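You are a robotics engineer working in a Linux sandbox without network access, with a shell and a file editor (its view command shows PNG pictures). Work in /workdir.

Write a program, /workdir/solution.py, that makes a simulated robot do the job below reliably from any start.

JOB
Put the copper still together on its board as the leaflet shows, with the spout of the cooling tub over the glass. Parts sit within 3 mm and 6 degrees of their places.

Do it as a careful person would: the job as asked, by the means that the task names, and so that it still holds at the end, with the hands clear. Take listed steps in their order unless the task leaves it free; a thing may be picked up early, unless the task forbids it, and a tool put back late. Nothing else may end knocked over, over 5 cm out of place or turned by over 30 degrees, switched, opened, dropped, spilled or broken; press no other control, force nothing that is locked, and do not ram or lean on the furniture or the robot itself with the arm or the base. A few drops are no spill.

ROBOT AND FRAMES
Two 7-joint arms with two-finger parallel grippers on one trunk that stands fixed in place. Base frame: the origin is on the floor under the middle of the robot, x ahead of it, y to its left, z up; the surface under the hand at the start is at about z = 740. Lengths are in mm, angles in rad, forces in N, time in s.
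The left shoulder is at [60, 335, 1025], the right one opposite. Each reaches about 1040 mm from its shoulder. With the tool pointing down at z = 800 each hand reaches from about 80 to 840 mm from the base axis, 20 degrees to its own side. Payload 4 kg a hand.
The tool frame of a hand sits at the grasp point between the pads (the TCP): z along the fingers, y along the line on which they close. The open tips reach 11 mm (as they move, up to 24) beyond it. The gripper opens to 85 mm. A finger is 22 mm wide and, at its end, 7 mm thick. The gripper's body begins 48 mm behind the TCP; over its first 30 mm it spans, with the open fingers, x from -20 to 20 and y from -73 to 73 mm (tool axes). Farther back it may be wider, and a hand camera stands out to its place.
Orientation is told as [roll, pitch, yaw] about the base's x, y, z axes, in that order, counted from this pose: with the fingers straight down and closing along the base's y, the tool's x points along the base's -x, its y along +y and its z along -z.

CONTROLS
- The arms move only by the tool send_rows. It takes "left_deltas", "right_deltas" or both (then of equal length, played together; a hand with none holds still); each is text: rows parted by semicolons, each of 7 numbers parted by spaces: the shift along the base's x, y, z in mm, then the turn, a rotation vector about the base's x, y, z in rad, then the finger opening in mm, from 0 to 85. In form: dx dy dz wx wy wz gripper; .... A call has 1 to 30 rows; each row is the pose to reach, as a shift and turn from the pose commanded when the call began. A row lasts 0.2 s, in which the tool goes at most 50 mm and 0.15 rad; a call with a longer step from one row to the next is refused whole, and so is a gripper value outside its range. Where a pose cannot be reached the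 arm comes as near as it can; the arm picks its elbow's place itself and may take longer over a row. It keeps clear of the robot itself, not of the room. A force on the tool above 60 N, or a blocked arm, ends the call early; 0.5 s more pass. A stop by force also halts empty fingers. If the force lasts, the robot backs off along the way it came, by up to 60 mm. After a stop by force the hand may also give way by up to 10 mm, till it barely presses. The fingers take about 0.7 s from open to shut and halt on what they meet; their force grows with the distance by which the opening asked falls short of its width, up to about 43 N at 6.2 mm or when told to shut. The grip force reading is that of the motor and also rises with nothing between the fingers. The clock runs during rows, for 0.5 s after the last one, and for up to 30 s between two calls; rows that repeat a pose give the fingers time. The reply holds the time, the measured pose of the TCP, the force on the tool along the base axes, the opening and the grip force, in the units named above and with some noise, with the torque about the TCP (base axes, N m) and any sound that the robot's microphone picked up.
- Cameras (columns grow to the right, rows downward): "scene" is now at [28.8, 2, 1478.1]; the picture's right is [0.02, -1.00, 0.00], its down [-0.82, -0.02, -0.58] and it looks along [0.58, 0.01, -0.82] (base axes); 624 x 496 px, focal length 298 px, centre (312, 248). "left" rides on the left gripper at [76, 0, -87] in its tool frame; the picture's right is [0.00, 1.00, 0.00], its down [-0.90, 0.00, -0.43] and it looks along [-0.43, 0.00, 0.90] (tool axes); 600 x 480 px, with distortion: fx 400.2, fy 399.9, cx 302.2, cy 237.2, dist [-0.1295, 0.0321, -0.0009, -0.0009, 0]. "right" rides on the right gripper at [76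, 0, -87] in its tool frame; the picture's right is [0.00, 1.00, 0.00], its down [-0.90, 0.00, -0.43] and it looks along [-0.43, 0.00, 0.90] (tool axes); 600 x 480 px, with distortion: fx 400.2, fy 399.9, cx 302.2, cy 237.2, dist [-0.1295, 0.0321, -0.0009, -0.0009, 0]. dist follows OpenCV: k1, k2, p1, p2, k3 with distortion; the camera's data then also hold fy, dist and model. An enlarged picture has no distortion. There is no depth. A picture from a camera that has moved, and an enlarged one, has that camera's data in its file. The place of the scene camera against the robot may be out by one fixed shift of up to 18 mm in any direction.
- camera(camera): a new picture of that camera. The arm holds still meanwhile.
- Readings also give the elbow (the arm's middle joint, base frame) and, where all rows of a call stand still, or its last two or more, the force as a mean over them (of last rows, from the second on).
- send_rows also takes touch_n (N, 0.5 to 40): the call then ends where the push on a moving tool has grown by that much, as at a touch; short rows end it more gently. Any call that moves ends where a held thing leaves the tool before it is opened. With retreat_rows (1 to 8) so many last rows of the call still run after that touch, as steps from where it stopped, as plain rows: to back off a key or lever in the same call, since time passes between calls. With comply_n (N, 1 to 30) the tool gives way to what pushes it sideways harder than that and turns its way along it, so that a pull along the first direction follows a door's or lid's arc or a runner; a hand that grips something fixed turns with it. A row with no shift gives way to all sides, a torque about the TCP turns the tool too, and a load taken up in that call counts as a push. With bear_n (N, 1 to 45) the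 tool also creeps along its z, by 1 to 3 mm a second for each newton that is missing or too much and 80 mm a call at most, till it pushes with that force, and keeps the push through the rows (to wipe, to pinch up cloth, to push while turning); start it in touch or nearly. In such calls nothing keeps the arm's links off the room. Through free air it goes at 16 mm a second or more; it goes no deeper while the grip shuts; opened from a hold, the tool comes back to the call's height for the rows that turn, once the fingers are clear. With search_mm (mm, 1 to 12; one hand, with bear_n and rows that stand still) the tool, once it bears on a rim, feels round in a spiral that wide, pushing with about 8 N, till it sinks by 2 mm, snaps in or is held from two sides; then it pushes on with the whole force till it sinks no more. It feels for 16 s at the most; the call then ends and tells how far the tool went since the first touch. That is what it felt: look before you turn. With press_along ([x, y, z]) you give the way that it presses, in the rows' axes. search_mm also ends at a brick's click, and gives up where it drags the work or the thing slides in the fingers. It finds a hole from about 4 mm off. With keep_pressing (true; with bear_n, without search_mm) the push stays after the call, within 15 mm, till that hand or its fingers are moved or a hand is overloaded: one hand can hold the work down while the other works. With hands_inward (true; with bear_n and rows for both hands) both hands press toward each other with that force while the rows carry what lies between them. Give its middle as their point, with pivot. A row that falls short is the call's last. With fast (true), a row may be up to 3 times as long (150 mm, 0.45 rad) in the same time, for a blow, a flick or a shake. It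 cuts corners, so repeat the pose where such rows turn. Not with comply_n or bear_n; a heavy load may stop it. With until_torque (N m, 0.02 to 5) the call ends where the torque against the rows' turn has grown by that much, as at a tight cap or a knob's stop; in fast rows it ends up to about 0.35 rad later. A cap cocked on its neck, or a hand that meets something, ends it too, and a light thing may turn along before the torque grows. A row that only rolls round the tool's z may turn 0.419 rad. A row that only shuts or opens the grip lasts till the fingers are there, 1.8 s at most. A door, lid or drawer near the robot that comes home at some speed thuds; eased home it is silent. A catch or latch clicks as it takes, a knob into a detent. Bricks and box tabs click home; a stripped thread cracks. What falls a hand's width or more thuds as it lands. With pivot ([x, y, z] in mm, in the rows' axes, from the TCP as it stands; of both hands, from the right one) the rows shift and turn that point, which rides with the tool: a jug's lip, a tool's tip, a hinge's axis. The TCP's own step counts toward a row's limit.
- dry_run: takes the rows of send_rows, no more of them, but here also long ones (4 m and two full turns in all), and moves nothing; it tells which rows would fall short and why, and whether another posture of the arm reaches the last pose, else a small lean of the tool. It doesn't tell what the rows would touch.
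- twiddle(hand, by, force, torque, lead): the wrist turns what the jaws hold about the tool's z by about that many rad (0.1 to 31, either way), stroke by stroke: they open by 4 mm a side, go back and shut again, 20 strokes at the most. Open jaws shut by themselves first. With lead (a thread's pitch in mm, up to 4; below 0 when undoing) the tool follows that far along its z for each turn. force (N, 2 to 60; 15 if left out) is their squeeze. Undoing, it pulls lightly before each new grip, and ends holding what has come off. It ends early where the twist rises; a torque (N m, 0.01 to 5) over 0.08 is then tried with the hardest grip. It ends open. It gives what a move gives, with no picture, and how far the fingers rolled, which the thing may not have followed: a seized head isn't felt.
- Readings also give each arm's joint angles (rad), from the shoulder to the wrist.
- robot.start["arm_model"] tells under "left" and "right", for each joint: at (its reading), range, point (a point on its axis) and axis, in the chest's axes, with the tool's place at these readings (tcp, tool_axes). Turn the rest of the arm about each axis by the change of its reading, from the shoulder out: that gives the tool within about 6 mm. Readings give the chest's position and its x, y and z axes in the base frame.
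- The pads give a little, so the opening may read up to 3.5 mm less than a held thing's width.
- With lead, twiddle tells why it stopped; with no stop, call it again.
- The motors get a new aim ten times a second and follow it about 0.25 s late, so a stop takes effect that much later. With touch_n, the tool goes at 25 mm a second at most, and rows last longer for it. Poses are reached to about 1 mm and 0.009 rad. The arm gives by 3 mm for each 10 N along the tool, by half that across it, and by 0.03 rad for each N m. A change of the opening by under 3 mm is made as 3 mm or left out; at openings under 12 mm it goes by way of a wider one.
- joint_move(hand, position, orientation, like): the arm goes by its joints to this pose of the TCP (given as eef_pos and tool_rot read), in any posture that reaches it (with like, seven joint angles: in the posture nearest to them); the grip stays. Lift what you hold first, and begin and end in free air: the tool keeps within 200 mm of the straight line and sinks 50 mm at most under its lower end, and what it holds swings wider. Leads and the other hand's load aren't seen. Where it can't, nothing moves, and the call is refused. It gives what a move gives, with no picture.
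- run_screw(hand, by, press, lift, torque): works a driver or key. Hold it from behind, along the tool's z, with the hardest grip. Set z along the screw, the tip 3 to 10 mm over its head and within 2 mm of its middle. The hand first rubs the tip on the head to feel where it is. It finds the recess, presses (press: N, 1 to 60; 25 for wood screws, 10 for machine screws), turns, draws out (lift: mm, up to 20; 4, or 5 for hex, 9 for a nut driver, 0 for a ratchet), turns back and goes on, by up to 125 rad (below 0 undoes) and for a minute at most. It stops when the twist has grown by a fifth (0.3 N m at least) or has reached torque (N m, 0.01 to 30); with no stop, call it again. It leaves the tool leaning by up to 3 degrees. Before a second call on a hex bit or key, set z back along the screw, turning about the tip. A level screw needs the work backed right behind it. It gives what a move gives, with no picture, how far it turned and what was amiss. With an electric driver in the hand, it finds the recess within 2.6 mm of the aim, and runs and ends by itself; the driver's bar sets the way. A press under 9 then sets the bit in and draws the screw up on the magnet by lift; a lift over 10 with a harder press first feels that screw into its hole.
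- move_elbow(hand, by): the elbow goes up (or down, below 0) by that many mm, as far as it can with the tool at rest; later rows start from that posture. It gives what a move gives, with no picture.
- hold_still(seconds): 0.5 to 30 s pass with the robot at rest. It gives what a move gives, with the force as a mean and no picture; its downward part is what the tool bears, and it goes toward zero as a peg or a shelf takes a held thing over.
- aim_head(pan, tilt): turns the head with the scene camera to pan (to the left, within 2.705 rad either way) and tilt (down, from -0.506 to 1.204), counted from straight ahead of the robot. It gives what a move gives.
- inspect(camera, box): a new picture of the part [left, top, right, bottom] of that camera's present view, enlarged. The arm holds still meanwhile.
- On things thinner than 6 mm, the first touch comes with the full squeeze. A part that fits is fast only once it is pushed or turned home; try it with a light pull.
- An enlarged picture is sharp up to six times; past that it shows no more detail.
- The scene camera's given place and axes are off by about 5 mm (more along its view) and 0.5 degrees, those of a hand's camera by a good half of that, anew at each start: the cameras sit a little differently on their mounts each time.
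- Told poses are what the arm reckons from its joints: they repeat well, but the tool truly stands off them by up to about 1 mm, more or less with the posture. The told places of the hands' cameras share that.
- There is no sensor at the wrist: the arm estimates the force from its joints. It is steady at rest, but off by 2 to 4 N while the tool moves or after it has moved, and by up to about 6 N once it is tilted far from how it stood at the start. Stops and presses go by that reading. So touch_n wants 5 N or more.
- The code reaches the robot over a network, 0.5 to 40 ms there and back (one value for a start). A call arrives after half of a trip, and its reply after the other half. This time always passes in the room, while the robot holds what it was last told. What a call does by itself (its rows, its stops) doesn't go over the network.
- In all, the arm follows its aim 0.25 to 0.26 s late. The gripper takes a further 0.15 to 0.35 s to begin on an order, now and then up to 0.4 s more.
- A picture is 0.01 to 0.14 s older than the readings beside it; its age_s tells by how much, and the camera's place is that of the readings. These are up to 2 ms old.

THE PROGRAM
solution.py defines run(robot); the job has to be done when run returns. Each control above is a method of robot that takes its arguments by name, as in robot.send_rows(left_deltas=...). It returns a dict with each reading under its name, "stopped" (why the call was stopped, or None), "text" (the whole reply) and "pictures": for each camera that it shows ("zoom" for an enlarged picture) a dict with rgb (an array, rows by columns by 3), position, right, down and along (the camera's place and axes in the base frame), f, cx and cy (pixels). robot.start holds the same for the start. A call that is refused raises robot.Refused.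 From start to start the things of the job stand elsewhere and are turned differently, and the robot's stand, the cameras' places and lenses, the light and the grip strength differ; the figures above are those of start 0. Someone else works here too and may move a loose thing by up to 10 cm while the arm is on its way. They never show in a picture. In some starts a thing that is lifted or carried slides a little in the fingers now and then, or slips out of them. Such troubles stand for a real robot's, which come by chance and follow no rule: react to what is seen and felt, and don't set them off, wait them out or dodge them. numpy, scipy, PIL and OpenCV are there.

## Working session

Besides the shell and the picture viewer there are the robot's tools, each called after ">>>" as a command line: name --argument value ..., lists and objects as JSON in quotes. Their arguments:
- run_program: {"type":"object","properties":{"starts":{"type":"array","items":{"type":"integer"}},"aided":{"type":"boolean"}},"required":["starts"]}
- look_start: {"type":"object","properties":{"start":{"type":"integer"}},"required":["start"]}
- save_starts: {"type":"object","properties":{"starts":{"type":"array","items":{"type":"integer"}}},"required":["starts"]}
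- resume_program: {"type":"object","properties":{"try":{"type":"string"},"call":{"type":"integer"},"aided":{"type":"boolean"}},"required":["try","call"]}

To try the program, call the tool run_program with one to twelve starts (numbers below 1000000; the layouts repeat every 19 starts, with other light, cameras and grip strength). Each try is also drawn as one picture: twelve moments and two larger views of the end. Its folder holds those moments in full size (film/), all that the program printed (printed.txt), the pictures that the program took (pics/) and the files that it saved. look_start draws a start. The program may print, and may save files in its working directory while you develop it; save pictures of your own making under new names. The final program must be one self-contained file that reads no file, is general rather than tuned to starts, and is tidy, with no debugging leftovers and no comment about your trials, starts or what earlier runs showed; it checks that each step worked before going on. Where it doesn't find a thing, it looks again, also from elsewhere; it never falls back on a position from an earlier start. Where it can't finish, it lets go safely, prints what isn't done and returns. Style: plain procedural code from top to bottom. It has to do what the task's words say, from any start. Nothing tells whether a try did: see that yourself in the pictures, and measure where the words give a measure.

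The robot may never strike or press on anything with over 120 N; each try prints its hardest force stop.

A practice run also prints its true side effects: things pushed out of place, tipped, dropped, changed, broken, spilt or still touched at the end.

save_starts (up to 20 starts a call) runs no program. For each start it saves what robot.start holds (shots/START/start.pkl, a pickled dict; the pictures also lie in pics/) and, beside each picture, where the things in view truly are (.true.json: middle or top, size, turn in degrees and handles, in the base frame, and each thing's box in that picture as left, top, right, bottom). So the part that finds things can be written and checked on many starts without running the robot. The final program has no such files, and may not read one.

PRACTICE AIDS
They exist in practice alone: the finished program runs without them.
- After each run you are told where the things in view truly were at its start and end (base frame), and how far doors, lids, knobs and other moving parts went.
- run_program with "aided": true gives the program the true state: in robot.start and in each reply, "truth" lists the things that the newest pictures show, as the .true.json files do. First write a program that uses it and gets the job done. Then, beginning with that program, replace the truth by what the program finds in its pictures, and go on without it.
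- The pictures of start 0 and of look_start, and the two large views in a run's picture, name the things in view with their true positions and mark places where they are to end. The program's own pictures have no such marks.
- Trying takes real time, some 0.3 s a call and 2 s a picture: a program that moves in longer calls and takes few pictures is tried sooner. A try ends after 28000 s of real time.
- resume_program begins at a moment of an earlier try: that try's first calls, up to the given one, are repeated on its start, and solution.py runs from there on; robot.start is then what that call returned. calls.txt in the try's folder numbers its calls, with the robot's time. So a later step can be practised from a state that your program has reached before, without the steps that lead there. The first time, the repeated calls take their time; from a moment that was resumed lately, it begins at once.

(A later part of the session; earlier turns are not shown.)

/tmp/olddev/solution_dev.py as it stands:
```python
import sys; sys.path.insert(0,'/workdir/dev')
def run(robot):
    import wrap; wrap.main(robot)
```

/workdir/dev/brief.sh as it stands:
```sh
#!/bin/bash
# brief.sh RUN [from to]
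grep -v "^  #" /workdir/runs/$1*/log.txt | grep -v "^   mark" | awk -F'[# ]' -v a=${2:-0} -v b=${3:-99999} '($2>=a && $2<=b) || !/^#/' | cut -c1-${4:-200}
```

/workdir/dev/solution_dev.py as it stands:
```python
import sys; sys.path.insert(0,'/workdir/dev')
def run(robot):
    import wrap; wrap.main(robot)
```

>>> run_program --starts '[72,73,74,75,76,77]'

```text
start 72: the program ran to its end; ended at 685 s after 562 calls; force stops 0; side effects: none; picture: runs/023_start72/film.png
truly, at the start (base frame, mm): still board middle [548.0, 24.0, 753.0], turned -172.0 degrees; spirit burner middle [497.0, 599.0, 758.0], turned -37.0 degrees; iron tripod middle [413.0, 381.0, 767.0], turned 108.0 degrees; iron tripod middle [333.0, -229.0, 767.0], turned 43.0 degrees; copper boiler middle [604.0, 465.0, 783.0], turned -89.0 degrees; brass sieve middle [324.0, 254.0, 759.0], turned -101.0 degrees; onion head middle [619.0, 300.0, 777.0], turned 129.0 degrees; tasting glass middle [448.0, -286.0, 762.0], turned 72.0 degrees; cooling tub middle [620.0, -369.0, 781.0], turned 72.0 degrees; copper coil middle [644.0, -144.0, 792.0], turned 155.0 degrees; swan neck middle [291.0, 83.0, 799.0], turned -90.0 degrees; dial thermometer middle [543.0, 187.0, 754.0], turned -100.0 degrees; pipe rest middle [291.0, 83.0, 768.0], turned -90.0 degrees; thermometer rest middle [330.0, -60.0, 749.0], turned -90.0 degrees; leaflet middle [811.0, 413.0, 873.0], turned -96.0 degrees; cider bottle middle [880.0, -320.0, 890.0], turned -133.0 degrees
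truly, at the end (base frame, mm): still board middle [548.0, 24.0, 753.0], turned -172.0 degrees; iron tripod middle [639.0, 40.0, 785.0], turned 158.0 degrees; iron tripod middle [498.0, 16.0, 785.0], turned 9.0 degrees; copper boiler middle [643.0, 38.0, 847.0], turned -123.0 degrees; onion head middle [643.0, 38.0, 917.0], turned 107.0 degrees; tasting glass middle [417.0, 5.0, 780.0], turned 109.0 degrees; cooling tub middle [480.0, 14.0, 845.0], turned -174.0 degrees; copper coil middle [494.0, 16.0, 868.0], turned -172.0 degrees; swan neck middle [568.0, 27.0, 957.0], turned -172.0 degrees; dial thermometer middle [616.0, 34.0, 1009.0], turned -178.0 degrees
Trying again: the boiler slipped out of the fingers
The still is put together.

start 73: the program ran to its end; ended at 632 s after 501 calls; force stops 0; side effects: none; picture: runs/023_start73/film.png
truly, at the start (base frame, mm): still board middle [456.0, -124.0, 753.0], turned -94.0 degrees; spirit burner middle [348.0, 283.0, 758.0], turned -10.0 degrees; iron tripod middle [319.0, 169.0, 767.0], turned 128.0 degrees; iron tripod middle [387.0, -426.0, 767.0], turned -116.0 degrees; copper boiler middle [546.0, 344.0, 783.0], turned -27.0 degrees; brass sieve middle [490.0, 133.0, 759.0], turned -165.0 degrees; onion head middle [622.0, -149.0, 777.0], turned -145.0 degrees; tasting glass middle [583.0, -546.0, 762.0], turned -117.0 degrees; cooling tub middle [577.0, -439.0, 781.0], turned -175.0 degrees; copper coil middle [625.0, -281.0, 792.0], turned 4.0 degrees; swan neck middle [259.0, -38.0, 799.0], turned -84.0 degrees; dial thermometer middle [269.0, -341.0, 754.0], turned -51.0 degrees; pipe rest middle [259.0, -38.0, 768.0], turned -84.0 degrees; thermometer rest middle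 [280.0, -260.0, 749.0], turned -90.0 degrees
truly, at the end (base frame, mm): still board middle [457.0, -124.0, 753.0], turned -95.0 degrees; spirit burner middle [465.0, -30.0, 776.0], turned -44.0 degrees; iron tripod middle [463.0, -26.0, 785.0], turned 116.0 degrees; iron tripod middle [455.0, -181.0, 785.0], turned -35.0 degrees; copper boiler middle [465.0, -30.0, 847.0], turned -76.0 degrees; brass sieve middle [465.0, -31.0, 892.0], turned 174.0 degrees; onion head middle [465.0, -31.0, 917.0], turned -134.0 degrees; tasting glass middle [447.0, -256.0, 780.0], turned 57.0 degrees; cooling tub middle [450.0, -193.0, 845.0], turned -96.0 degrees; copper coil middle [452.0, -180.0, 868.0], turned -94.0 degrees; swan neck middle [458.0, -106.0, 957.0], turned -95.0 degrees; dial thermometer middle [462.0, -58.0, 1009.0], turned -95.0 degrees
The still is put together.

start 74: the program ran to its end; ended at 572 s after 483 calls; force stops 0; side effects: none; picture: runs/023_start74/film.png
truly, at the start (base frame, mm): still board middle [427.0, 153.0, 753.0], turned -89.0 degrees; spirit burner middle [312.0, 292.0, 758.0], turned -167.0 degrees; iron tripod middle [345.0, 401.0, 767.0], turned -179.0 degrees; iron tripod middle [343.0, -164.0, 767.0], turned 0.0 degrees; copper boiler middle [345.0, 557.0, 783.0], turned 167.0 degrees; brass sieve middle [474.0, 376.0, 759.0], turned -62.0 degrees; onion head middle [602.0, 194.0, 777.0], turned -89.0 degrees; tasting glass middle [352.0, -303.0, 762.0], turned -169.0 degrees; cooling tub middle [582.0, -261.0, 781.0], turned 119.0 degrees; copper coil middle [613.0, 81.0, 792.0], turned -168.0 degrees; swan neck middle [283.0, 150.0, 799.0], turned -88.0 degrees; dial thermometer middle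 [340.0, -63.0, 754.0], turned -88.0 degrees; leaflet middle [660.0, 515.0, 873.0], turned -86.0 degrees; thermometer rest middle [280.0, -10.0, 749.0], turned -90.0 degrees; cider bottle middle [830.0, -270.0, 890.0], turned -133.0 degrees; cider bottle middle [800.0, -380.0, 890.0], turned -129.0 degrees
truly, at the end (base frame, mm): still board middle [427.0, 153.0, 753.0], turned -89.0 degrees; iron tripod middle [422.0, 251.0, 785.0], turned 121.0 degrees; iron tripod middle [432.0, 96.0, 785.0], turned -29.0 degrees; copper boiler middle [423.0, 248.0, 847.0], turned 122.0 degrees; brass sieve middle [424.0, 248.0, 892.0], turned -75.0 degrees; onion head middle [424.0, 248.0, 917.0], turned -87.0 degrees; tasting glass middle [430.0, 20.0, 780.0], turned -108.0 degrees; cooling tub middle [428.0, 84.0, 845.0], turned -90.0 degrees; copper coil middle [429.0, 99.0, 868.0], turned -88.0 degrees; swan neck middle [427.0, 173.0, 957.0], turned -88.0 degrees; dial thermometer middle [425.0, 221.0, 1009.0], turned -89.0 degrees
The still is put together.

start 75: the program ran to its end; ended at 579 s after 481 calls; force stops 0; side effects: none; picture: runs/023_start75/film.png
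truly, at the start (base frame, mm): still board middle [506.0, -36.0, 753.0], turned -90.0 degrees; spirit burner middle [659.0, -62.0, 758.0], turned -94.0 degrees; iron tripod middle [517.0, 226.0, 767.0], turned 157.0 degrees; iron tripod middle [452.0, -441.0, 767.0], turned -3.0 degrees; copper boiler middle [590.0, 437.0, 783.0], turned -68.0 degrees; brass sieve middle [413.0, 368.0, 759.0], turned 66.0 degrees; onion head middle [660.0, 164.0, 777.0], turned 35.0 degrees; tasting glass middle [348.0, -409.0, 762.0], turned -96.0 degrees; cooling tub middle [602.0, -484.0, 781.0], turned 52.0 degrees; copper coil middle [660.0, -286.0, 792.0], turned -73.0 degrees; swan neck middle [382.0, 54.0, 799.0], turned -92.0 degrees; dial thermometer middle [546.0, -283.0, 754.0], turned 8.0 degrees; pipe rest middle [382.0, 54.0, 768.0], turned -92.0 degrees; thermometer rest middle [380.0, -210.0, 749.0], turned -90.0 degrees; leaflet middle [854.0, 194.0, 873.0], turned -95.0 degrees
truly, at the end (base frame, mm): still board middle [506.0, -36.0, 753.0], turned -90.0 degrees; spirit burner middle [507.0, 59.0, 776.0], turned -79.0 degrees; iron tripod middle [504.0, 62.0, 785.0], turned 120.0 degrees; iron tripod middle [507.0, -87.0, 785.0], turned 91.0 degrees; copper boiler middle [506.0, 59.0, 847.0], turned -113.0 degrees; brass sieve middle [506.0, 59.0, 892.0], turned 36.0 degrees; onion head middle [506.0, 58.0, 917.0], turned 21.0 degrees; tasting glass middle [507.0, -169.0, 780.0], turned -155.0 degrees; cooling tub middle [507.0, -104.0, 845.0], turned -90.0 degrees; copper coil middle [507.0, -91.0, 868.0], turned -89.0 degrees; swan neck middle [507.0, -16.0, 957.0], turned -90.0 degrees; dial thermometer middle [506.0, 32.0, 1009.0], turned -90.0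 degrees
The still is put together.

start 76: the program ran to its end; ended at 643 s after 515 calls; force stops 0; side effects: none; picture: runs/023_start76/film.png
truly, at the start (base frame, mm): still board middle [496.0, 104.0, 753.0], turned -93.0 degrees; spirit burner middle [401.0, 508.0, 758.0], turned 161.0 degrees; iron tripod middle [491.0, 380.0, 767.0], turned -53.0 degrees; iron tripod middle [381.0, -397.0, 767.0], turned 60.0 degrees; copper boiler middle [660.0, 401.0, 783.0], turned -79.0 degrees; brass sieve middle [666.0, 172.0, 759.0], turned -4.0 degrees; onion head middle [686.0, 52.0, 777.0], turned 86.0 degrees; tasting glass middle [473.0, -140.0, 762.0], turned 116.0 degrees; cooling tub middle [733.0, -125.0, 781.0], turned 87.0 degrees; copper coil middle [542.0, -287.0, 792.0], turned -63.0 degrees; swan neck middle [377.0, -1.0, 799.0], turned -89.0 degrees; dial thermometer middle [354.0, 219.0, 754.0], turned 68.0 degrees; pipe rest middle [377.0, -1.0, 768.0], turned -89.0 degrees; thermometer rest middle [380.0, -160.0, 749.0], turned -90.0 degrees
truly, at the end (base frame, mm): still board middle [496.0, 104.0, 753.0], turned -93.0 degrees; iron tripod middle [498.0, 202.0, 785.0], turned 117.0 degrees; iron tripod middle [493.0, 53.0, 785.0], turned 87.0 degrees; copper boiler middle [501.0, 199.0, 847.0], turned -97.0 degrees; brass sieve middle [500.0, 199.0, 892.0], turned -3.0 degrees; onion head middle [501.0, 198.0, 917.0], turned 98.0 degrees; tasting glass middle [490.0, -28.0, 780.0], turned 130.0 degrees; cooling tub middle [492.0, 35.0, 845.0], turned -93.0 degrees; copper coil middle [492.0, 48.0, 868.0], turned -92.0 degrees; swan neck middle [497.0, 122.0, 957.0], turned -93.0 degrees; dial thermometer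 middle [499.0, 171.0, 1009.0], turned -92.0 degrees
Trying again: the thermometer is not where it was
The still is put together.

start 77: the program ran to its end; ended at 1150 s after 787 calls; force stops 0; side effects: none; picture: runs/023_start77/film.png
truly, at the start (base frame, mm): still board middle [709.0, 58.0, 753.0], turned 92.0 degrees; spirit burner middle [502.0, 404.0, 758.0], turned 123.0 degrees; iron tripod middle [443.0, 261.0, 767.0], turned 173.0 degrees; iron tripod middle [466.0, -272.0, 767.0], turned 21.0 degrees; copper boiler middle [646.0, 509.0, 783.0], turned -99.0 degrees; brass sieve middle [572.0, 35.0, 759.0], turned -4.0 degrees; onion head middle [559.0, 214.0, 777.0], turned -10.0 degrees; tasting glass middle [765.0, -262.0, 762.0], turned -154.0 degrees; cooling tub middle [649.0, -427.0, 781.0], turned -41.0 degrees; copper coil middle [558.0, -101.0, 792.0], turned 86.0 degrees; swan neck middle [433.0, 57.0, 799.0], turned -84.0 degrees; dial thermometer middle [367.0, -40.0, 754.0], turned -87.0 degrees; pipe rest middle [433.0, 57.0, 768.0], turned -84.0 degrees; thermometer rest middle [430.0, -110.0, 749.0], turned -90.0 degrees
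truly, at the end (base frame, mm): still board middle [705.0, 60.0, 753.0], turned 93.0 degrees; spirit burner middle [710.0, -35.0, 776.0], turned 22.0 degrees; iron tripod middle [703.0, 112.0, 785.0], turned -87.0 degrees; iron tripod middle [712.0, -38.0, 785.0], turned -57.0 degrees; copper boiler middle [710.0, -35.0, 847.0], turned -124.0 degrees; brass sieve middle [710.0, -34.0, 892.0], turned -47.0 degrees; onion head middle [710.0, -34.0, 917.0], turned -68.0 degrees; tasting glass middle [700.0, 193.0, 780.0], turned 168.0 degrees; cooling tub middle [702.0, 130.0, 845.0], turned 94.0 degrees; copper coil middle [703.0, 115.0, 868.0], turned 95.0 degrees; swan neck middle [706.0, 41.0, 957.0], turned 92.0 degrees; dial thermometer middle [707.0, -8.0, 1009.0], turned 93.0 degrees
Trying again: the tripod 1 did not go in
Trying again: the head is not where it was
Trying again: the head is not where it was
Trying again: the head is not where it was
Trying again: the head is not where it was
Trying again: the tub slipped out of the fingers
Trying again: the tub did not go in
The still is put together.
```

```bash
cd /workdir && ls runs/023_start77 runs/023_start77/pics | head -20; cat runs/023_start77/printed.txt; sed -n 1,6p runs/023_start77/calls.txt | cut -c1-250; grep -c . runs/023_start77/calls.txt; grep -n "search_mm\|joint_move" runs/023_start77/calls.txt | cut -c1-260
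```

```text
runs/023_start77:
calls.txt
film
film.png
pics
printed.txt
solution.py

runs/023_start77/pics:
000_left.json
000_left.png
000_right.json
000_right.png
000_scene.json
000_scene.png
012_scene.json
012_scene.png
013_zoom.json
013_zoom.png
014_zoom.json
Trying again: the tripod 1 did not go in
Trying again: the head is not where it was
Trying again: the head is not where it was
Trying again: the head is not where it was
Trying again: the head is not where it was
Trying again: the tub slipped out of the fingers
Trying again: the tub did not go in
The still is put together.
1 1.3 s send_rows
2 2.2 s send_rows
3 3.3 s aim_head
4 3.4 s dry_run
5 6.7 s send_rows
6 9.8 s send_rows
787
```

View /workdir/runs/023_start77/film.png

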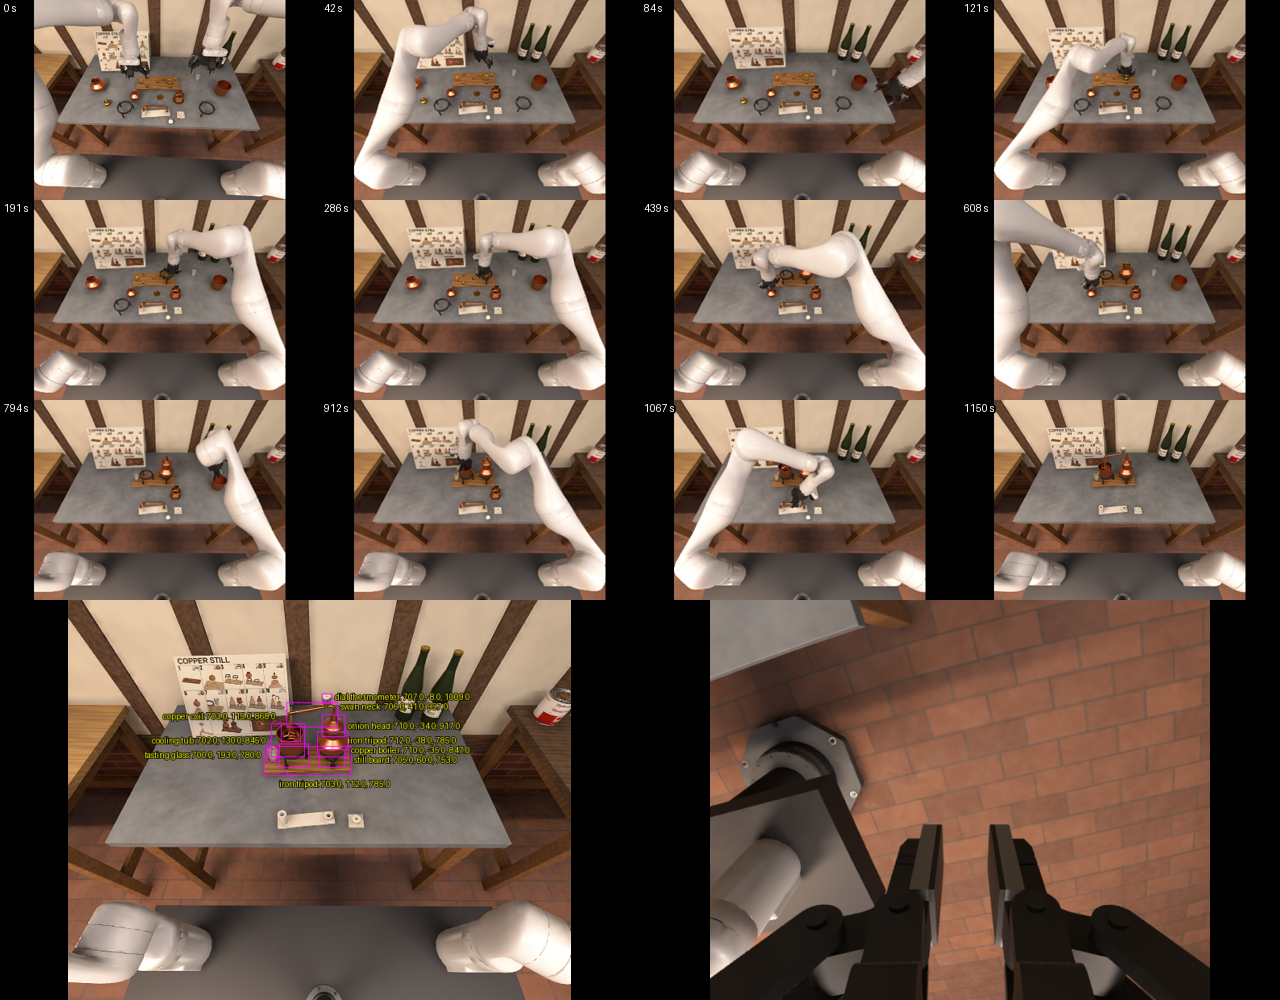

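```bash
cd /workdir && cp solution.py old/still5.py && mv dev/mode.py dev/mode_off.py && cp dev/solution_dev.py solution.py && sed -n 836p dev/still.py
```

```text
    effort = np.maximum(norm(np.diff(poses[:, :3, 3], axis=0), axis=1), (turns[1:] * turns[:-1].inv()).magnitude() * 280)
```

>>> run_program --starts '[72,77]' --aided true

```text
start 72: the program ran to its end; ended at 644 s after 523 calls; force stops 0; side effects: none; picture: runs/024_start72/film.png
truly, at the start (base frame, mm): still board middle [548.0, 24.0, 753.0], turned -172.0 degrees; spirit burner middle [497.0, 599.0, 758.0], turned -37.0 degrees; iron tripod middle [413.0, 381.0, 767.0], turned 108.0 degrees; iron tripod middle [333.0, -229.0, 767.0], turned 43.0 degrees; copper boiler middle [604.0, 465.0, 783.0], turned -89.0 degrees; brass sieve middle [324.0, 254.0, 759.0], turned -101.0 degrees; onion head middle [619.0, 300.0, 777.0], turned 129.0 degrees; tasting glass middle [448.0, -286.0, 762.0], turned 72.0 degrees; cooling tub middle [620.0, -369.0, 781.0], turned 72.0 degrees; copper coil middle [644.0, -144.0, 792.0], turned 155.0 degrees; swan neck middle [291.0, 83.0, 799.0], turned -90.0 degrees; dial thermometer middle [543.0, 187.0, 754.0], turned -100.0 degrees; pipe rest middle [291.0, 83.0, 768.0], turned -90.0 degrees; thermometer rest middle [330.0, -60.0, 749.0], turned -90.0 degrees; leaflet middle [811.0, 413.0, 873.0], turned -96.0 degrees; cider bottle middle [880.0, -320.0, 890.0], turned -133.0 degrees
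truly, at the end (base frame, mm): still board middle [548.0, 24.0, 753.0], turned -172.0 degrees; iron tripod middle [639.0, 39.0, 785.0], turned 158.0 degrees; iron tripod middle [498.0, 16.0, 785.0], turned 8.0 degrees; copper boiler middle [642.0, 38.0, 847.0], turned -126.0 degrees; onion head middle [642.0, 38.0, 917.0], turned 107.0 degrees; tasting glass middle [417.0, 5.0, 780.0], turned 110.0 degrees; cooling tub middle [481.0, 14.0, 845.0], turned -172.0 degrees; copper coil middle [494.0, 16.0, 868.0], turned -172.0 degrees; swan neck middle [568.0, 27.0, 957.0], turned -172.0 degrees; dial thermometer middle [616.0, 34.0, 1009.0], turned -178.0 degrees
VERDICT ok burn 0.8/0 trip 0.5/0 trip 1.2/0 boil 0.9/0 siev 1.3/0 head 0.9/0 gla

start 77: the program ran to its end; ended at 1440 s after 945 calls; force stops 0; side effects: none; picture: runs/024_start77/film.png
truly, at the start (base frame, mm): still board middle [709.0, 58.0, 753.0], turned 92.0 degrees; spirit burner middle [502.0, 404.0, 758.0], turned 123.0 degrees; iron tripod middle [443.0, 261.0, 767.0], turned 173.0 degrees; iron tripod middle [466.0, -272.0, 767.0], turned 21.0 degrees; copper boiler middle [646.0, 509.0, 783.0], turned -99.0 degrees; brass sieve middle [572.0, 35.0, 759.0], turned -4.0 degrees; onion head middle [559.0, 214.0, 777.0], turned -10.0 degrees; tasting glass middle [765.0, -262.0, 762.0], turned -154.0 degrees; cooling tub middle [649.0, -427.0, 781.0], turned -41.0 degrees; copper coil middle [558.0, -101.0, 792.0], turned 86.0 degrees; swan neck middle [433.0, 57.0, 799.0], turned -84.0 degrees; dial thermometer middle [367.0, -40.0, 754.0], turned -87.0 degrees; pipe rest middle [433.0, 57.0, 768.0], turned -84.0 degrees; thermometer rest middle [430.0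, -110.0, 749.0], turned -90.0 degrees
truly, at the end (base frame, mm): still board middle [708.0, 58.0, 753.0], turned 91.0 degrees; spirit burner middle [709.0, -37.0, 776.0], turned 20.0 degrees; iron tripod middle [703.0, 115.0, 785.0], turned 151.0 degrees; iron tripod middle [711.0, -34.0, 785.0], turned 60.0 degrees; copper boiler middle [709.0, -36.0, 847.0], turned -127.0 degrees; brass sieve middle [710.0, -37.0, 892.0], turned -50.0 degrees; onion head middle [710.0, -36.0, 917.0], turned -46.0 degrees; tasting glass middle [706.0, 190.0, 780.0], turned 157.0 degrees; cooling tub middle [706.0, 127.0, 845.0], turned 89.0 degrees; copper coil middle [706.0, 114.0, 868.0], turned 91.0 degrees; swan neck middle [708.0, 39.0, 957.0], turned 92.0 degrees; dial thermometer middle [710.0, -10.0, 1009.0], turned 81.0 degrees
VERDICT BAD ['thermometer'] burn 0.7/0 trip 0.5/1 trip 0.9/0 boil 1.3/0 siev 1.1
```

```bash
cd /workdir && dev/brief.sh 024_start77 0 9999 215 | grep -v "seek\|^DROPS" | cut -c1-200 | grep -v "still 0\." | head -150; dev/brief.sh 024_start72 470 9999 200 | tail -14;  grep "mark thermo" runs/024_start7*/log.txt
```

```text
#21 track board left True 0.42 ([707.6, 58.6, 740.0], [0.0, 0.0, 91.9]) ([-1.4, 0.6, -0.0], -0.0)
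#25 track board left True 0.48 ([709.1, 58.4, 740.0], [0.0, -0.0, 92.1]) ([0.1, 0.4, -0.0], 0.0)
#29 track board left True 0.47 ([709.6, 59.3, 740.0], [0.0, 0.0, 91.9]) ([0.6, 1.3, -0.0], -0.0)
#33 track board left True 0.44 ([705.9, 59.0, 740.0], [0.0, -0.0, 92.6]) ([-3.1, 1.0, -0.0], 1.0)
#41 track board right True 0.47 ([703.9, 57.8, 740.0], [-0.0, -0.0, 91.5]) ([-5.1, -0.2, -0.0], -0.0)
#45 track board right True 0.36 ([712.2, 60.8, 740.0], [-0.0, 0.0, 92.9]) ([3.2, 2.8, -0.0], 1.0)
#49 track board right True 0.35 ([715.4, 55.7, 740.0], [-0.0, 0.0, 91.4]) ([6.4, -2.3, -0.0], -1.0)
#53 track board right True 0.42 ([706.9, 53.2, 740.0], [-0.0, 0.0, 91.2]) ([-2.1, -4.8, -0.0], -1.0)
#53 track pipe rest scene True 0.73 ([432.0, 58.9, 740.0], [0.0, -0.0, -83.9]) ([-1.0, 1.9, 0.0], 0.0)
#53 track thermometer rest scene True 0.72 ([427.3, -107.8, 740.0], [-0.0, -0.0, -0.6]) ([-2.7, 2.2, -0.0], 89.0)
#53 track tub scene True 0.69 ([634.8, -417.3, 740.0], [0.0, -0.0, 0.6]) ([-4.0, 0.8, -0.0], 42.0)
#53 track boiler scene True 0.65 ([647.2, 510.2, 740.0], [-0.0, 0.0, -1.1]) ([1.2, 1.2, -0.0], 98.0)
#53 track coil scene True 0.63 ([554.9, -99.5, 740.0], [-0.0, 0.0, -87.4]) ([-3.1, 1.5, 0.0], -173.0)
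#53 track head scene True 0.72 ([558.3, 214.4, 740.0], [0.0, -0.0, 0.2]) ([-0.7, 0.4, 0.0], 10.0)
#53 track neck scene True 0.73 ([431.3, 58.6, 748.0], [0.0, -0.0, -83.8]) ([-1.7, 1.6, 0.0], 0.0)
#53 track tripod 1 scene True 0.74 ([459.1, -270.8, 740.0], [0.0, 0.0, 20.6]) ([-3.6, 2.5, 0.0], -0.0)
#53 track tripod 2 scene True 0.77 ([445.8, 261.5, 740.0], [0.0, 0.0, 53.0]) ([-0.8, 0.9, 0.0], -120.0)
#53 track burner scene True 0.70 ([501.9, 405.0, 740.0], [-0.0, -0.0, 0.2]) ([-0.1, 1.0, -0.0], -123.0)
#53 track sieve scene True 0.67 ([570.5, 35.6, 740.0], [0.0, -0.0, 0.1]) ([-1.5, 0.6, 0.0], 4.0)
#53 track thermometer scene True 0.66 ([363.5, -37.9, 740.0], [-0.0, -0.0, 0.1]) ([-3.5, 2.1, 0.0], 87.0)
#53 track glass scene True 0.54 ([765.0, -262.2, 740.0], [-0.0, 0.0, 0.1]) ([0.0, -0.2, 0.0], 154.0)
mounts {'scene': ([-12.6, 20.1, -3.6], [1.0, -0.2, 0.1]), 'left': ([2.1, 1.1, -3.9], [-0.1, -0.3, 0.3]), 'right': ([-5.0, 3.6, 7.5], [0.2, 0.6, 0.3])} board ([708.9, 58.3, 740.0], [-0.0, 0.0, 91.5])
rss 333
#60 examine burner True 1 views [0.75, 0.75] ([501.1, 404.7, 740.0], [0.0, -0.0, -0.3]) ([-0.9, 0.7, -0.0], -123.0) off 
#60 PLAN burner 0 left 45.5 depth 6 tipz 12.1 lean [0.17, 0.17] span/bend/roll/twist [[444.0, 699.0], [0.6, 1.1], [1.8, 0.3], [0.3, 0.1]]  0.5s
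#64 track burner left True 0.76 ([501.2, 404.7, 740.0], [0.0, -0.0, -0.2]) ([-0.8, 0.7, -0.0], -123.0)
#68 track burner left True 0.77 ([501.1, 404.7, 740.0], [0.0, -0.0, -0.3]) ([-0.9, 0.7, -0.0], -123.0)
#75 inhand burner 0.74 change ([-0.1, -1.1, -0.1], [0.1, 0.0, -0.0]) ([-0.7, -0.3, 0.5], -123.0)
#75 PLAN burner 0 left 45.5 depth 6 tipz 12.1 lean [0.18, 0.18] span/bend/roll/twist [[448.0, 699.0], [0.6, 1.1], [1.8, 0.3], [0.3, 0.1]]  0.1s
#80 inhand burner 0.64 change ([-0.2, 1.3, 1.5], [-0.0, -0.1, 0.2]) ([-0.4, 0.9, -0.9], -124.0)
#90 PUT burner
#92 examine burner True 1 views [0.56, 0.56] ([712.9, -36.3, 758.0], [-0.0, 0.0, -103.3]) ([-0.1, 0.7, 0.0], -123.0) off ([0.3, -0.7, -0.0], [-0.0, 0.0, 165.1])
#99 examine tripod 1 True 1 views [0.69, 0.69] ([461.3, -273.5, 740.0], [-0.0, 0.0, 20.7]) ([-1.3, -0.2, 0.0], -0.0) off 
#99 PLAN tripod 1 0 right 8.1 depth 8 tipz 30.3 lean [0.17, 0.17] span/bend/roll/twist [[376.0, 662.0], [0.5, 1.1], [1.1, 1.8], [-0.3, -0.2]]  0.5s
#103 track tripod 1 right True 0.40 ([460.4, -274.3, 740.0], [0.0, 0.0, 20.3]) ([-2.2, -1.0, 0.0], -1.0)
#107 track tripod 1 right True 0.36 ([459.9, -275.6, 740.0], [0.0, 0.0, 19.7]) ([-2.7, -2.3, 0.0], -1.0)
#114 inhand tripod 1 0.63 change ([0.9, -3.5, -2.9], [-1.4, -0.0, 0.1]) ([-2.3, -0.0, 3.3], -0.0)
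#114 PLAN tripod 1 0 right 8.1 depth 8 tipz 27.8 lean [0.17, 0.17] span/bend/roll/twist [[380.0, 673.0], [0.6, 1.2], [1.1, 1.8], [-0.3, -0.2]]  0.1s
#118 inhand tripod 1 0.57 change ([-0.0, 0.5, 0.0], [0.1, -0.1, -0.1]) ([-2.2, 0.1, 5.5], -0.0)
#129 PUT tripod 1
#135 examine tripod 1 True 2 views [0.55, 0.55, 0.51, 0.51, 0.51] ([707.6, -36.6, 758.0], [0.0, 0.0, 61.4]) ([-0.7, 0.5, 0.0], 0.0) off ([3.1, -0.9, -0.0], [0.0, 0.0, -120.1])
#135 PLAN tripod 1 0 right 8.1 depth 8 tipz 30.3 lean [0.17, 0.17] span/bend/roll/twist [[652.0, 655.0], [1.0, 1.0], [0.4, 0.4], [0.1, 0.1]]  0.3s
#139 track tripod 1 right False 0.33 ([707.6, -36.6, 758.0], [0.0, 0.0, 61.4]) ([-0.7, 0.5, 0.0], 0.0)
#139 PRINT Trying again: the tripod 1 is not where it was
#154 examine tripod 1 True 2 views [0.61, 0.61, 0.61, 0.61, 0.61] ([707.8, -36.8, 758.0], [0.0, 0.0, 61.2]) ([-0.4, 0.3, 0.0], 0.0) off ([2.9, -0.7, -0.0], [0.0, 0.0, -120.3])
#154 PLAN tripod 1 0 right 8.1 depth 8 tipz 30.3 lean [0.17, 0.17] span/bend/roll/twist [[652.0, 655.0], [1.0, 1.0], [0.4, 0.4], [0.1, 0.1]]  0.4s
#158 track tripod 1 right True 0.36 ([705.8, -35.5, 758.0], [0.0, 0.0, 59.5]) ([-2.4, 1.6, 0.0], -1.0)
#162 track tripod 1 right False 0.29 ([705.8, -35.5, 758.0], [0.0, 0.0, 59.5]) ([-2.4, 1.6, 0.0], -1.0)
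#162 PRINT Trying again: the tripod 1 is not where it was
#183 examine tripod 1 True 3 views [0.61, 0.61, 0.61, 0.61, 0.61, 0.48, 0.48, 0.48, 0.48] ([707.6, -36.1, 758.0], [0.0, -0.0, 61.3]) ([-0.6, 1.1, -0.0], 0.0) off ([3.0, -1.4, -0.0], [0.0, -0.0, -120.1
#183 PLAN tripod 1 1 right 8.1 depth 8 tipz 35.2 lean [0.17, 0.17] span/bend/roll/twist [[651.0, 653.0], [1.1, 1.1], [-1.0, -1.0], [-0.2, -0.2]]  4.1s
#187 track tripod 1 right True 0.43 ([709.8, -33.8, 758.0], [0.0, -0.0, 60.8]) ([1.6, 3.4, -0.0], -0.0)
#191 track tripod 1 right True 0.38 ([710.1, -32.4, 758.0], [0.0, -0.0, 61.1]) ([1.9, 4.7, -0.0], 0.0)
#198 inhand tripod 1 0.53 change ([-0.1, -4.0, -0.3], [-0.1, 0.0, -0.5]) ([2.2, 3.9, 2.6], -0.0)
#198 PLAN tripod 1 1 right 8.1 depth 8 tipz 35.3 lean [0.18, 0.17] span/bend/roll/twist [[659.0, 651.0], [1.1, 1.1], [-1.0, -1.0], [-0.2, -0.2]]  0.1s
#203 inhand tripod 1 0.58 change ([0.2, 0.5, -3.5], [-1.8, 0.5, 0.3]) ([1.0, 1.5, 4.2], -0.0)
#214 PUT tripod 1
#216 examine tripod 1 True 1 views [0.65, 0.65] ([710.3, -34.3, 758.0], [0.0, -0.0, 61.2]) ([2.0, 2.8, -0.0], 0.0) off ([0.4, 0.1, -0.0], [0.0, 0.0, -119.5])
#223 examine tripod 2 True 1 views [0.71, 0.71] ([445.9, 260.9, 740.0], [0.0, 0.0, 53.1]) ([-0.7, 0.4, 0.0], -120.0) off 
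#223 PLAN tripod 2 0 left 8.1 depth 8 tipz 30.0 lean [0.0, 0.0] span/bend/roll/twist [[384.0, 664.0], [0.5, 1.2], [-0.3, -0.7], [-0.0, -0.0]]  0.5s
#227 track tripod 2 left True 0.68 ([446.5, 260.4, 740.0], [0.0, -0.0, 53.1]) ([-0.1, -0.2, -0.0], -120.0)
#231 track tripod 2 left True 0.62 ([446.6, 260.8, 740.0], [0.0, -0.0, 53.0]) ([0.1, 0.3, -0.0], -120.0)
#238 inhand tripod 2 0.67 change ([-0.1, 0.5, -0.3], [-0.1, 0.1, -0.4]) ([-0.3, -0.0, 1.1], -121.0)
#238 PLAN tripod 2 0 left 8.1 depth 8 tipz 30.3 lean [0.01, 0.0] span/bend/roll/twist [[391.0, 662.0], [0.6, 1.2], [-0.4, -0.7], [-0.0, 0.0]]  0.1s
#242 inhand tripod 2 0.58 change ([0.2, -0.5, -0.2], [-0.2, 0.1, 0.0]) ([-0.1, 0.8, 0.8], -120.0)
#252 PUT tripod 2
#254 examine tripod 2 True 1 views [0.62, 0.62] ([706.3, 113.3, 758.0], [0.0, -0.0, 30.7]) ([0.1, 0.1, -0.0], -120.0) off ([0.7, 0.1, 0.0], [0.0, 0.0, -119.9])
#258 examine boiler True 1 views [0.64, 0.64] ([645.0, 510.0, 740.0], [-0.0, 0.0, -2.3]) ([-1.0, 1.0, -0.0], 97.0) off 
#258 PLAN boiler 0 left 58 depth 7 tipz 71.0 lean [0.35, 0.35] span/bend/roll/twist [[532.0, 662.0], [0.6, 1.0], [-1.0, -0.4], [-0.4, -0.1]]  0.6s
#262 track boiler left True 0.68 ([645.3, 509.5, 740.0], [-0.0, 0.0, -2.3]) ([-0.7, 0.5, -0.0], 97.0)
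#266 track boiler left True 0.70 ([645.0, 509.6, 740.0], [0.0, 0.0, -2.8]) ([-1.0, 0.6, -0.0], 96.0)
#273 inhand boiler 0.70 change ([0.2, 0.9, 0.1], [-0.1, -0.1, 0.1]) ([-0.9, 0.9, 0.8], 96.0)
#273 PLAN boiler 0 left 58 depth 7 tipz 71.0 lean [0.35, 0.35] span/bend/roll/twist [[536.0, 661.0], [0.7, 1.0], [-1.0, -0.4], [-0.4, -0.1]]  0.0s
#278 inhand boiler 0.64 change ([0.1, -0.1, 0.1], [0.2, -0.1, 0.1]) ([0.5, 0.3, 1.1], 97.0)
#288 PUT boiler
#290 examine boiler True 1 views [0.56, 0.56] ([708.9, -37.5, 804.5], [0.0, -0.0, -30.2]) ([-0.1, 0.5, 0.5], 96.0) off ([-1.0, 0.3, -0.0], [0.0, 0.0, -120.9])
#294 examine sieve True 1 views [0.77, 0.77] ([572.2, 34.9, 740.0], [-0.0, -0.0, -0.2]) ([0.2, -0.1, 0.0], 4.0) off 
#294 PLAN sieve 0 left 13 depth 16.5 tipz 25.3 lean [0.35, 0.35] span/bend/roll/twist [[523.0, 663.0], [0.6, 1.0], [1.4, 0.0], [0.5, 0.0]]  0.7s
#298 track sieve left True 0.72 ([572.5, 34.9, 740.0], [-0.0, -0.0, -0.1]) ([0.5, -0.1, 0.0], 4.0)
#302 track sieve left True 0.78 ([572.4, 35.0, 740.0], [-0.0, -0.0, -0.1]) ([0.4, -0.0, 0.0], 4.0)
#309 inhand sieve 0.77 change ([0.3, 0.3, -0.4], [0.0, -0.0, 0.1]) ([-0.1, 0.2, 1.0], 4.0)
#309 PLAN sieve 0 left 13 depth 16.5 tipz 24.9 lean [0.35, 0.35] span/bend/roll/twist [[525.0, 662.0], [0.6, 1.0], [1.3, 0.0], [0.5, 0.0]]  0.1s
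#313 inhand sieve 0.69 change ([0.3, 0.4, 0.7], [-0.0, -0.1, -0.1]) ([0.2, -0.2, -0.2], 4.0)
#323 PUT sieve
#325 examine sieve True 1 views [0.42, 0.42] ([709.5, -37.1, 874.0], [0.0, -0.0, -44.4]) ([0.5, -0.1, 1.0], 4.0) off ([-0.5, -0.4, -0.0], [0.0, 0.0, -135.1])
#329 examine head True 1 views [0.67, 0.67] ([559.0, 214.5, 740.0], [-0.0, -0.0, 0.3]) ([0.0, 0.5, 0.0], 10.0) off 
#329 PLAN head 0 right 24 depth 10 tipz 61.5 lean [0.35, 0.35] span/bend/roll/twist [[643.0, 656.0], [0.8, 1.1], [-0.5, -0.6], [-0.2, -0.2]]  0.5s
#336 track head right True 0.52 ([557.4, 215.5, 740.0], [-0.0, -0.0, 0.3]) ([-1.6, 1.5, 0.0], 10.0)
#340 track head right True 0.36 ([556.3, 215.9, 740.0], [-0.0, -0.0, 0.3]) ([-2.7, 1.9, 0.0], 10.0)
#347 inhand head 0.66 change ([1.6, -2.7, -3.1], [-0.1, 0.5, -1.7]) ([-1.4, 2.3, 3.8], 14.0)
#347 PLAN head 0 right 24 depth 10 tipz 58.2 lean [0.35, 0.34] span/bend/roll/twist [[647.0, 655.0], [0.8, 1.1], [-0.5, -0.6], [-0.2, -0.2]]  0.1s
#352 inhand head 0.60 change ([-2.8, 0.4, 5.0], [-0.5, 1.1, -0.0]) ([0.8, 2.5, 4.2], 16.0)
#363 PUT head
#365 examine head True 1 views [0.53, 0.53] ([708.4, -37.1, 880.5], [-0.0, 0.0, -28.2]) ([-0.6, 1.9, 0.5], 17.0) off ([-1.1, 0.8, -0.0], [0.0, 0.0, -118.5])
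#378 examine glass True 3 views [0.58, 0.58, 0.45, 0.45, 0.43, 0.43, 0.43, 0.43, 0.43] ([765.2, -260.6, 740.0], [0.0, -0.0, 0.8]) ([0.2, 1.4, 0.0], 155.0) off 
#378 PLAN glass 0 right 39 depth 0 tipz 16.3 lean [0.17, 0.17] span/bend/roll/twist [[663.0, 612.0], [1.0, 0.8], [0.5, 0.4], [0.1, 0.1]] ([710.0, -220.0, 740.0], [0.0, 0.0, 0.0]) 1.6s
#382 track glass right True 0.48 ([763.2, -260.3, 740.0], [-0.0, -0.0, 0.8]) ([-1.8, 1.7, 0.0], 155.0)
#386 track glass right True 0.36 ([763.1, -259.1, 740.0], [-0.0, -0.0, 0.8]) ([-1.9, 2.9, 0.0], 155.0)
#393 inhand glass 0.22 change ([1.3, -2.9, -3.1], [-1.4, -0.2, 1.3]) ([-1.1, 2.8, 3.2], 154.0)
#393 PLAN glass 0 right 39 depth 0 tipz 13.1 lean [0.17, 0.18] span/bend/roll/twist [[662.0, 614.0], [1.0, 0.8], [0.5, 0.5], [0.1, 0.1]] ([710.0, -220.0, 740.0], [0.0, 0.0, 0.0]) 1.0s
#412 fallen right [(0.59, [710.0, -221.0, 744.0], 1), (0.58, [710.0, -221.0, 744.0], 1), (0.57, [707.0, -221.0, 791.0], 150)] 1s
#412 examine glass True 2 views [0.45, 0.45, 0.44, 0.44, 0.44, 0.44, 0.27, 0.29, 0.44] ([710.5, -222.8, 740.0], [0.0, -0.0, 1.5]) ([-0.5, -0.8, 0.0], 160.0) off 
#412 PLAN glass 0 left 39 depth 5 tipz 22.6 lean [0.52, 0.52] span/bend/roll/twist [[698.0, 649.0], [0.7, 1.1], [-0.1, -1.9], [-0.0, -0.6]]  0.6s
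#421 track glass left True 0.51 ([711.4, -222.4, 740.0], [0.0, -0.0, 1.4]) ([0.4, -0.4, 0.0], 159.0)
#425 track glass left True 0.51 ([711.4, -222.0, 740.0], [0.0, -0.0, 1.4]) ([0.4, -0.0, 0.0], 159.0)
#432 inhand glass 0.50 change ([0.5, 0.1, -0.5], [0.3, 0.1, 0.4]) ([1.3, 0.1, 0.4], 159.0)
#432 PLAN glass 0 left 39 depth 5 tipz 21.6 lean [0.53, 0.53] span/bend/roll/twist [[697.0, 650.0], [0.7, 1.2], [-0.1, -1.8], [-0.0, -0.6]]  0.0s
#439 inhand glass 0.74 change ([0.6, -0.0, 0.0], [-0.0, 0.0, -0.1]) ([0.1, 0.1, 1.4], 159.0)
#449 PUT glass
#451 examine glass True 1 views [0.75, 0.75] ([705.4, 190.2, 758.0], [0.0, -0.0, -44.6]) ([-0.6, 0.2, 0.0], 158.0) off ([-0.1, -0.1, 0.0], [0.0, 0.0, -135.2])
#462 examine tub True 2 views [0.65, 0.65, 0.6, 0.57, 0.57] ([637.8, -418.8, 740.0], [-0.0, 0.0, -41.6]) ([-1.0, -0.7, 0.0], -1.0) off 
#462 PLAN tub 0 right 7 depth 7 tipz 65.0 lean [0.35, 0.35] span/bend/roll/twist [[609.0, 681.0], [1.0, 1.0], [-1.5, 0.5], [-0.4, 0.1]]  0.7s
#467 track tub right True 0.42 ([639.8, -417.8, 740.0], [-0.0, -0.0, -42.6]) ([1.0, 0.4, -0.0], -2.0)
#471 track tub right True 0.38 ([640.4, -416.9, 740.0], [-0.0, -0.0, -42.7]) ([1.6, 1.2, 0.0], -2.0)
#478 inhand tub 0.58 change ([4.1, -2.5, -5.5], [-1.2, -4.5, -0.8]) ([-2.0, 6.9, 7.5], -3.0)
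#478 PLAN tub 0 right 7 depth 7 tipz 59.4 lean [0.35, 0.43] span/bend/roll/twist [[616.0, 661.0], [1.1, 0.9], [-1.5, 0.6], [-0.4, 0.2]]  0.0s
#484 inhand tub 0.57 change ([0.5, -0.1, 0.4], [-0.9, 0.2, -0.2]) ('TILT 8/1 mid', [-3.5, -4.1, 6.1])
#495 PUT tub
#510 examine tub True 4 views [0.67, 0.67, 0.48, 0.48, 0.55, 0.46, 0.46, 0.46, 0.47, 0.51, 0.51, 0.51, 0.5, 0.44] ([712.1, 117.9, 807.9], [-10.7, -9.6, 94.4]) ('TILT 15/14 mid', [0.0, 0.0, 0.7]) off (
#510 PLAN tub 0 left 5.2 depth 7 tipz 53.0 lean [0.24, 0.05] span/bend/roll/twist [[620.0, 658.0], [1.0, 1.3], [1.1, 0.8], [0.2, -0.0]]  4.1s
#518 track tub left True 0.56 ([711.7, 118.7, 807.9], [-10.7, -9.6, 94.7]) ('TILT 15/14 mid', [-0.4, 0.7, 0.7])
#522 track tub left True 0.56 ([711.5, 118.5, 807.9], [-10.7, -9.6, 94.6]) ('TILT 15/14 mid', [-0.5, 0.5, 0.7])
#529 inhand tub 0.62 change ([-0.8, 0.5, 1.1], [0.5, 0.8, -0.7]) ('TILT 15/15 mid', [0.4, 0.2, 0.3])
#529 PLAN tub 0 left 5.2 depth 7 tipz 53.8 lean [0.24, 0.06] span/bend/roll/twist [[627.0, 661.0], [1.1, 1.3], [1.1, 0.8], [0.2, -0.1]]  0.1s
#533 inhand tub 0.62 change ([-0.7, 0.0, 0.5], [-0.1, -0.1, -0.4]) ([-0.1, 0.2, 1.1], -0.0)
#543 PUT tub
#545 examine tub True 1 views [0.56, 0.56] ([707.3, 113.8, 804.5], [-0.0, -0.0, 90.0]) ([-0.7, 0.3, 0.5], -0.0) off ([0.5, -0.4, 0.0], [0.0, -0.0, -0.8])
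#558 examine coil True 3 views [0.44, 0.43, 0.53, 0.47, 0.47, 0.56, 0.49, 0.49, 0.49] ([558.3, -101.0, 740.0], [0.0, -0.0, 84.7]) ([0.3, -0.0, 0.0], -1.0) off 
#558 PLAN coil 0 left 24 depth 69.4 tipz 78.3 lean [0.17, 0.17] span/bend/roll/twist [[623.0, 660.0], [1.0, 1.2], [0.4, 0.1], [0.1, 0.0]]  0.7s
#562 track coil left True 0.59 ([558.7, -100.7, 740.0], [-0.0, 0.0, 85.6]) ([0.7, 0.3, 0.0], -0.0)
#566 track coil left True 0.57 ([558.5, -100.9, 740.0], [-0.0, 0.0, 85.9]) ([0.5, 0.1, 0.0], -0.0)
#573 inhand coil 0.62 change ([0.5, 0.4, -0.6], [-0.0, 0.2, 0.1]) ([0.4, 0.2, 0.7], -0.0)
#573 PLAN coil 0 left 24 depth 69.4 tipz 77.5 lean [0.17, 0.17] span/bend/roll/twist [[628.0, 659.0], [1.0, 1.2], [0.5, 0.1], [0.1, 0.0]]  0.1s
#577 inhand coil 0.16 change ([0.2, 0.2, 3.9], [-0.5, 5.9, -0.0]) ([9.4, -2.8, 5.0], 1.0)
#587 PUT coil
#602 examine coil True 4 views [0.37, 0.37, 0.38, 0.38, 0.38, 0.41, 0.41, 0.4, 0.4, 0.43, 0.43, 0.43, 0.43, 0.43] ([704.6, 114.8, 816.7], [-0.0, -0.0, 87.6]) ([-0.4, 0.8, 0.7], -0.0) off ([1.5, 2.4, 0
#602 PLAN coil 0 left 24 depth 69.4 tipz 78.3 lean [0.17, 0.17] span/bend/roll/twist [[657.0, 660.0], [1.2, 1.2], [0.0, 0.1], [0.0, 0.0]]  0.3s
#606 track coil left True 0.42 ([704.7, 114.9, 816.7], [-0.0, -0.0, 87.7]) ([-0.3, 0.9, 0.7], -0.0)
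#610 track coil left True 0.44 ([704.5, 114.9, 816.7], [-0.0, -0.0, 88.2]) ([-0.5, 0.9, 0.7], 0.0)
#617 inhand coil 0.60 change ([0.3, -0.3, 0.0], [0.1, 0.0, 0.0]) ([0.6, 0.5, 0.7], 0.0)
#617 PLAN coil 0 left 24 depth 69.4 tipz 77.7 lean [0.17, 0.17] span/bend/roll/twist [[663.0, 660.0], [1.2, 1.2], [0.0, 0.1], [0.0, 0.0]]  0.1s
#622 inhand coil 0.52 change ([0.4, 0.2, -0.2], [0.0, -0.0, 0.1]) ([0.1, 0.3, 1.4], -0.0)
#632 PUT coil
#647 examine coil True 4 views [0.4, 0.4, 0.39, 0.39, 0.38, 0.41, 0.41, 0.4, 0.4, 0.42, 0.42, 0.43, 0.43, 0.43] ([706.3, 113.6, 816.7], [-0.0, 0.0, 90.8]) ([0.3, 0.6, 0.7], -0.0) off ([0.2, 0.8, 0.0],
#651 examine neck True 1 views [0.69, 0.69] ([432.7, 57.5, 748.0], [0.0, -0.0, -83.8]) ([-0.3, 0.5, 0.0], 0.0) off 
#651 PLAN neck 0 left 11.5 depth 12.3 tipz 55.8 lean [0.52, 0.52] span/bend/roll/twist [[588.0, 699.0], [1.4, 1.4], [-0.5, 1.8], [0.3, -0.5]]  0.2s
#655 track neck left True 0.72 ([433.7, 57.8, 748.0], [-0.0, 0.0, -83.8]) ([0.7, 0.8, 0.0], 0.0)
#659 track neck left True 0.63 ([433.8, 58.1, 748.0], [-0.0, -0.0, -83.7]) ([0.8, 1.1, 0.0], 0.0)
#666 inhand neck 0.73 change ([-0.1, 0.5, -0.4], [-0.4, 0.0, 0.2]) ([-0.1, 0.6, 0.2], 0.0)
#666 PLAN neck 0 left 11.5 depth 12.3 tipz 55.0 lean [0.52, 0.52] span/bend/roll/twist [[591.0, 701.0], [1.4, 1.4], [-0.5, 1.8], [0.3, -0.5]]  0.1s
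#484 track thermometer left True 0.55 ([617.2, 33.7, 995.8], [0.0, 0.0, -162.9]) ([0.2, -0.3, 0.8], 6.0)
#488 track thermometer left True 0.62 ([617.3, 33.6, 995.8], [0.0, 0.0, -163.0]) ([0.3, -0.4, 0.8], 6.0)
#495 inhand thermometer 0.59 change ([0.2, -0.2, -0.2], [-0.2, 0.1, -0.1]) ([0.4, -0.6, 0.6], 6.0)
#495 PLAN thermometer 0 left 30 depth 13 tipz 17.7 lean [0.17, 0.17] span/bend/roll/twist [[669.0, 659.0], [1.4, 1.4], [0.0, -0.2], [0.0, -0.0]]  0.1s
#500 inhand thermometer 0.51 change ([0.1, -0.3, -0.2], [0.1, 0.0, -0.0]) ([0.6, -0.7, 1.0], 7.0)
#502 still 0.49 change ([0.1, 0.2, 0.0], [0.0, 0.0, -0.1]) ([0.9, -0.4, 0.0], 0.0)
#510 PUT thermometer
#512 examine thermometer True 1 views [0.61, 0.61] ([616.8, 33.7, 995.8], [0.0, -0.0, -175.5]) ([0.8, -0.3, 0.8], 3.0) off ([0.4, -0.2, -0.0], [0.0, -0.0, -3.8])
#523 track pipe rest scene True 0.65 ([291.0, 82.7, 740.0], [0.0, 0.0, -90.1]) None
#523 track thermometer rest scene True 0.74 ([329.2, -60.1, 740.0], [0.0, -0.0, -0.3]) None
#523 review [] [0.65, 0.74, 0.52, 0.65, 0.61, 0.61, 0.77, 0.53, 0.49, 0.61]
#523 PRINT The still is put together.
VERDICT ok burn 0.8/0 trip 0.5/0 trip 1.2/0 boil 0.9/0 siev 1.3/0 head 0.9/0 glas 0.9/0 tub 1.1/0 coil 0.9/0 neck 1.4/0 ther 1.0/6 rss 345 t 644
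real 626 s
runs/024_start72/log.txt:   mark thermometer True 0.61/0.06 ([0.2, -0.0, -4.1], -0.0)
runs/024_start72/log.txt:   mark thermometer True 0.61/0.08 ([0.1, 0.6, -0.0], -2.0)
runs/024_start72/log.txt:   mark thermometer True 0.34/0.03 ([0.3, -0.4, 0.8], 6.0)
runs/024_start72/log.txt:   mark thermometer True 0.33/0.04 ([0.8, -0.3, 0.8], 3.0)
runs/024_start77/log.txt:   mark thermometer True 0.59/0.05 ([-0.2, -0.4, 0.0], 1.0)
runs/024_start77/log.txt:   mark thermometer True 0.44/0.10 ([1.4, -1.0, 0.8], 10.0)
runs/024_start77/log.txt:   mark thermometer True 0.32/0.03 ([-1.5, 0.6, 0.0], 6.0)
runs/024_start77/log.txt:   mark thermometer False 0.27/0.05 ([0.4, -0.1, 3.2], -5.0)
runs/024_start77/log.txt:   mark thermometer False 0.23/0.12 ([-1.1, 1.3, 0.8], 11.0)
runs/024_start77/log.txt:   mark thermometer False 0.19/0.14 ([0.2, -0.9, 1.5], 9.0)
```

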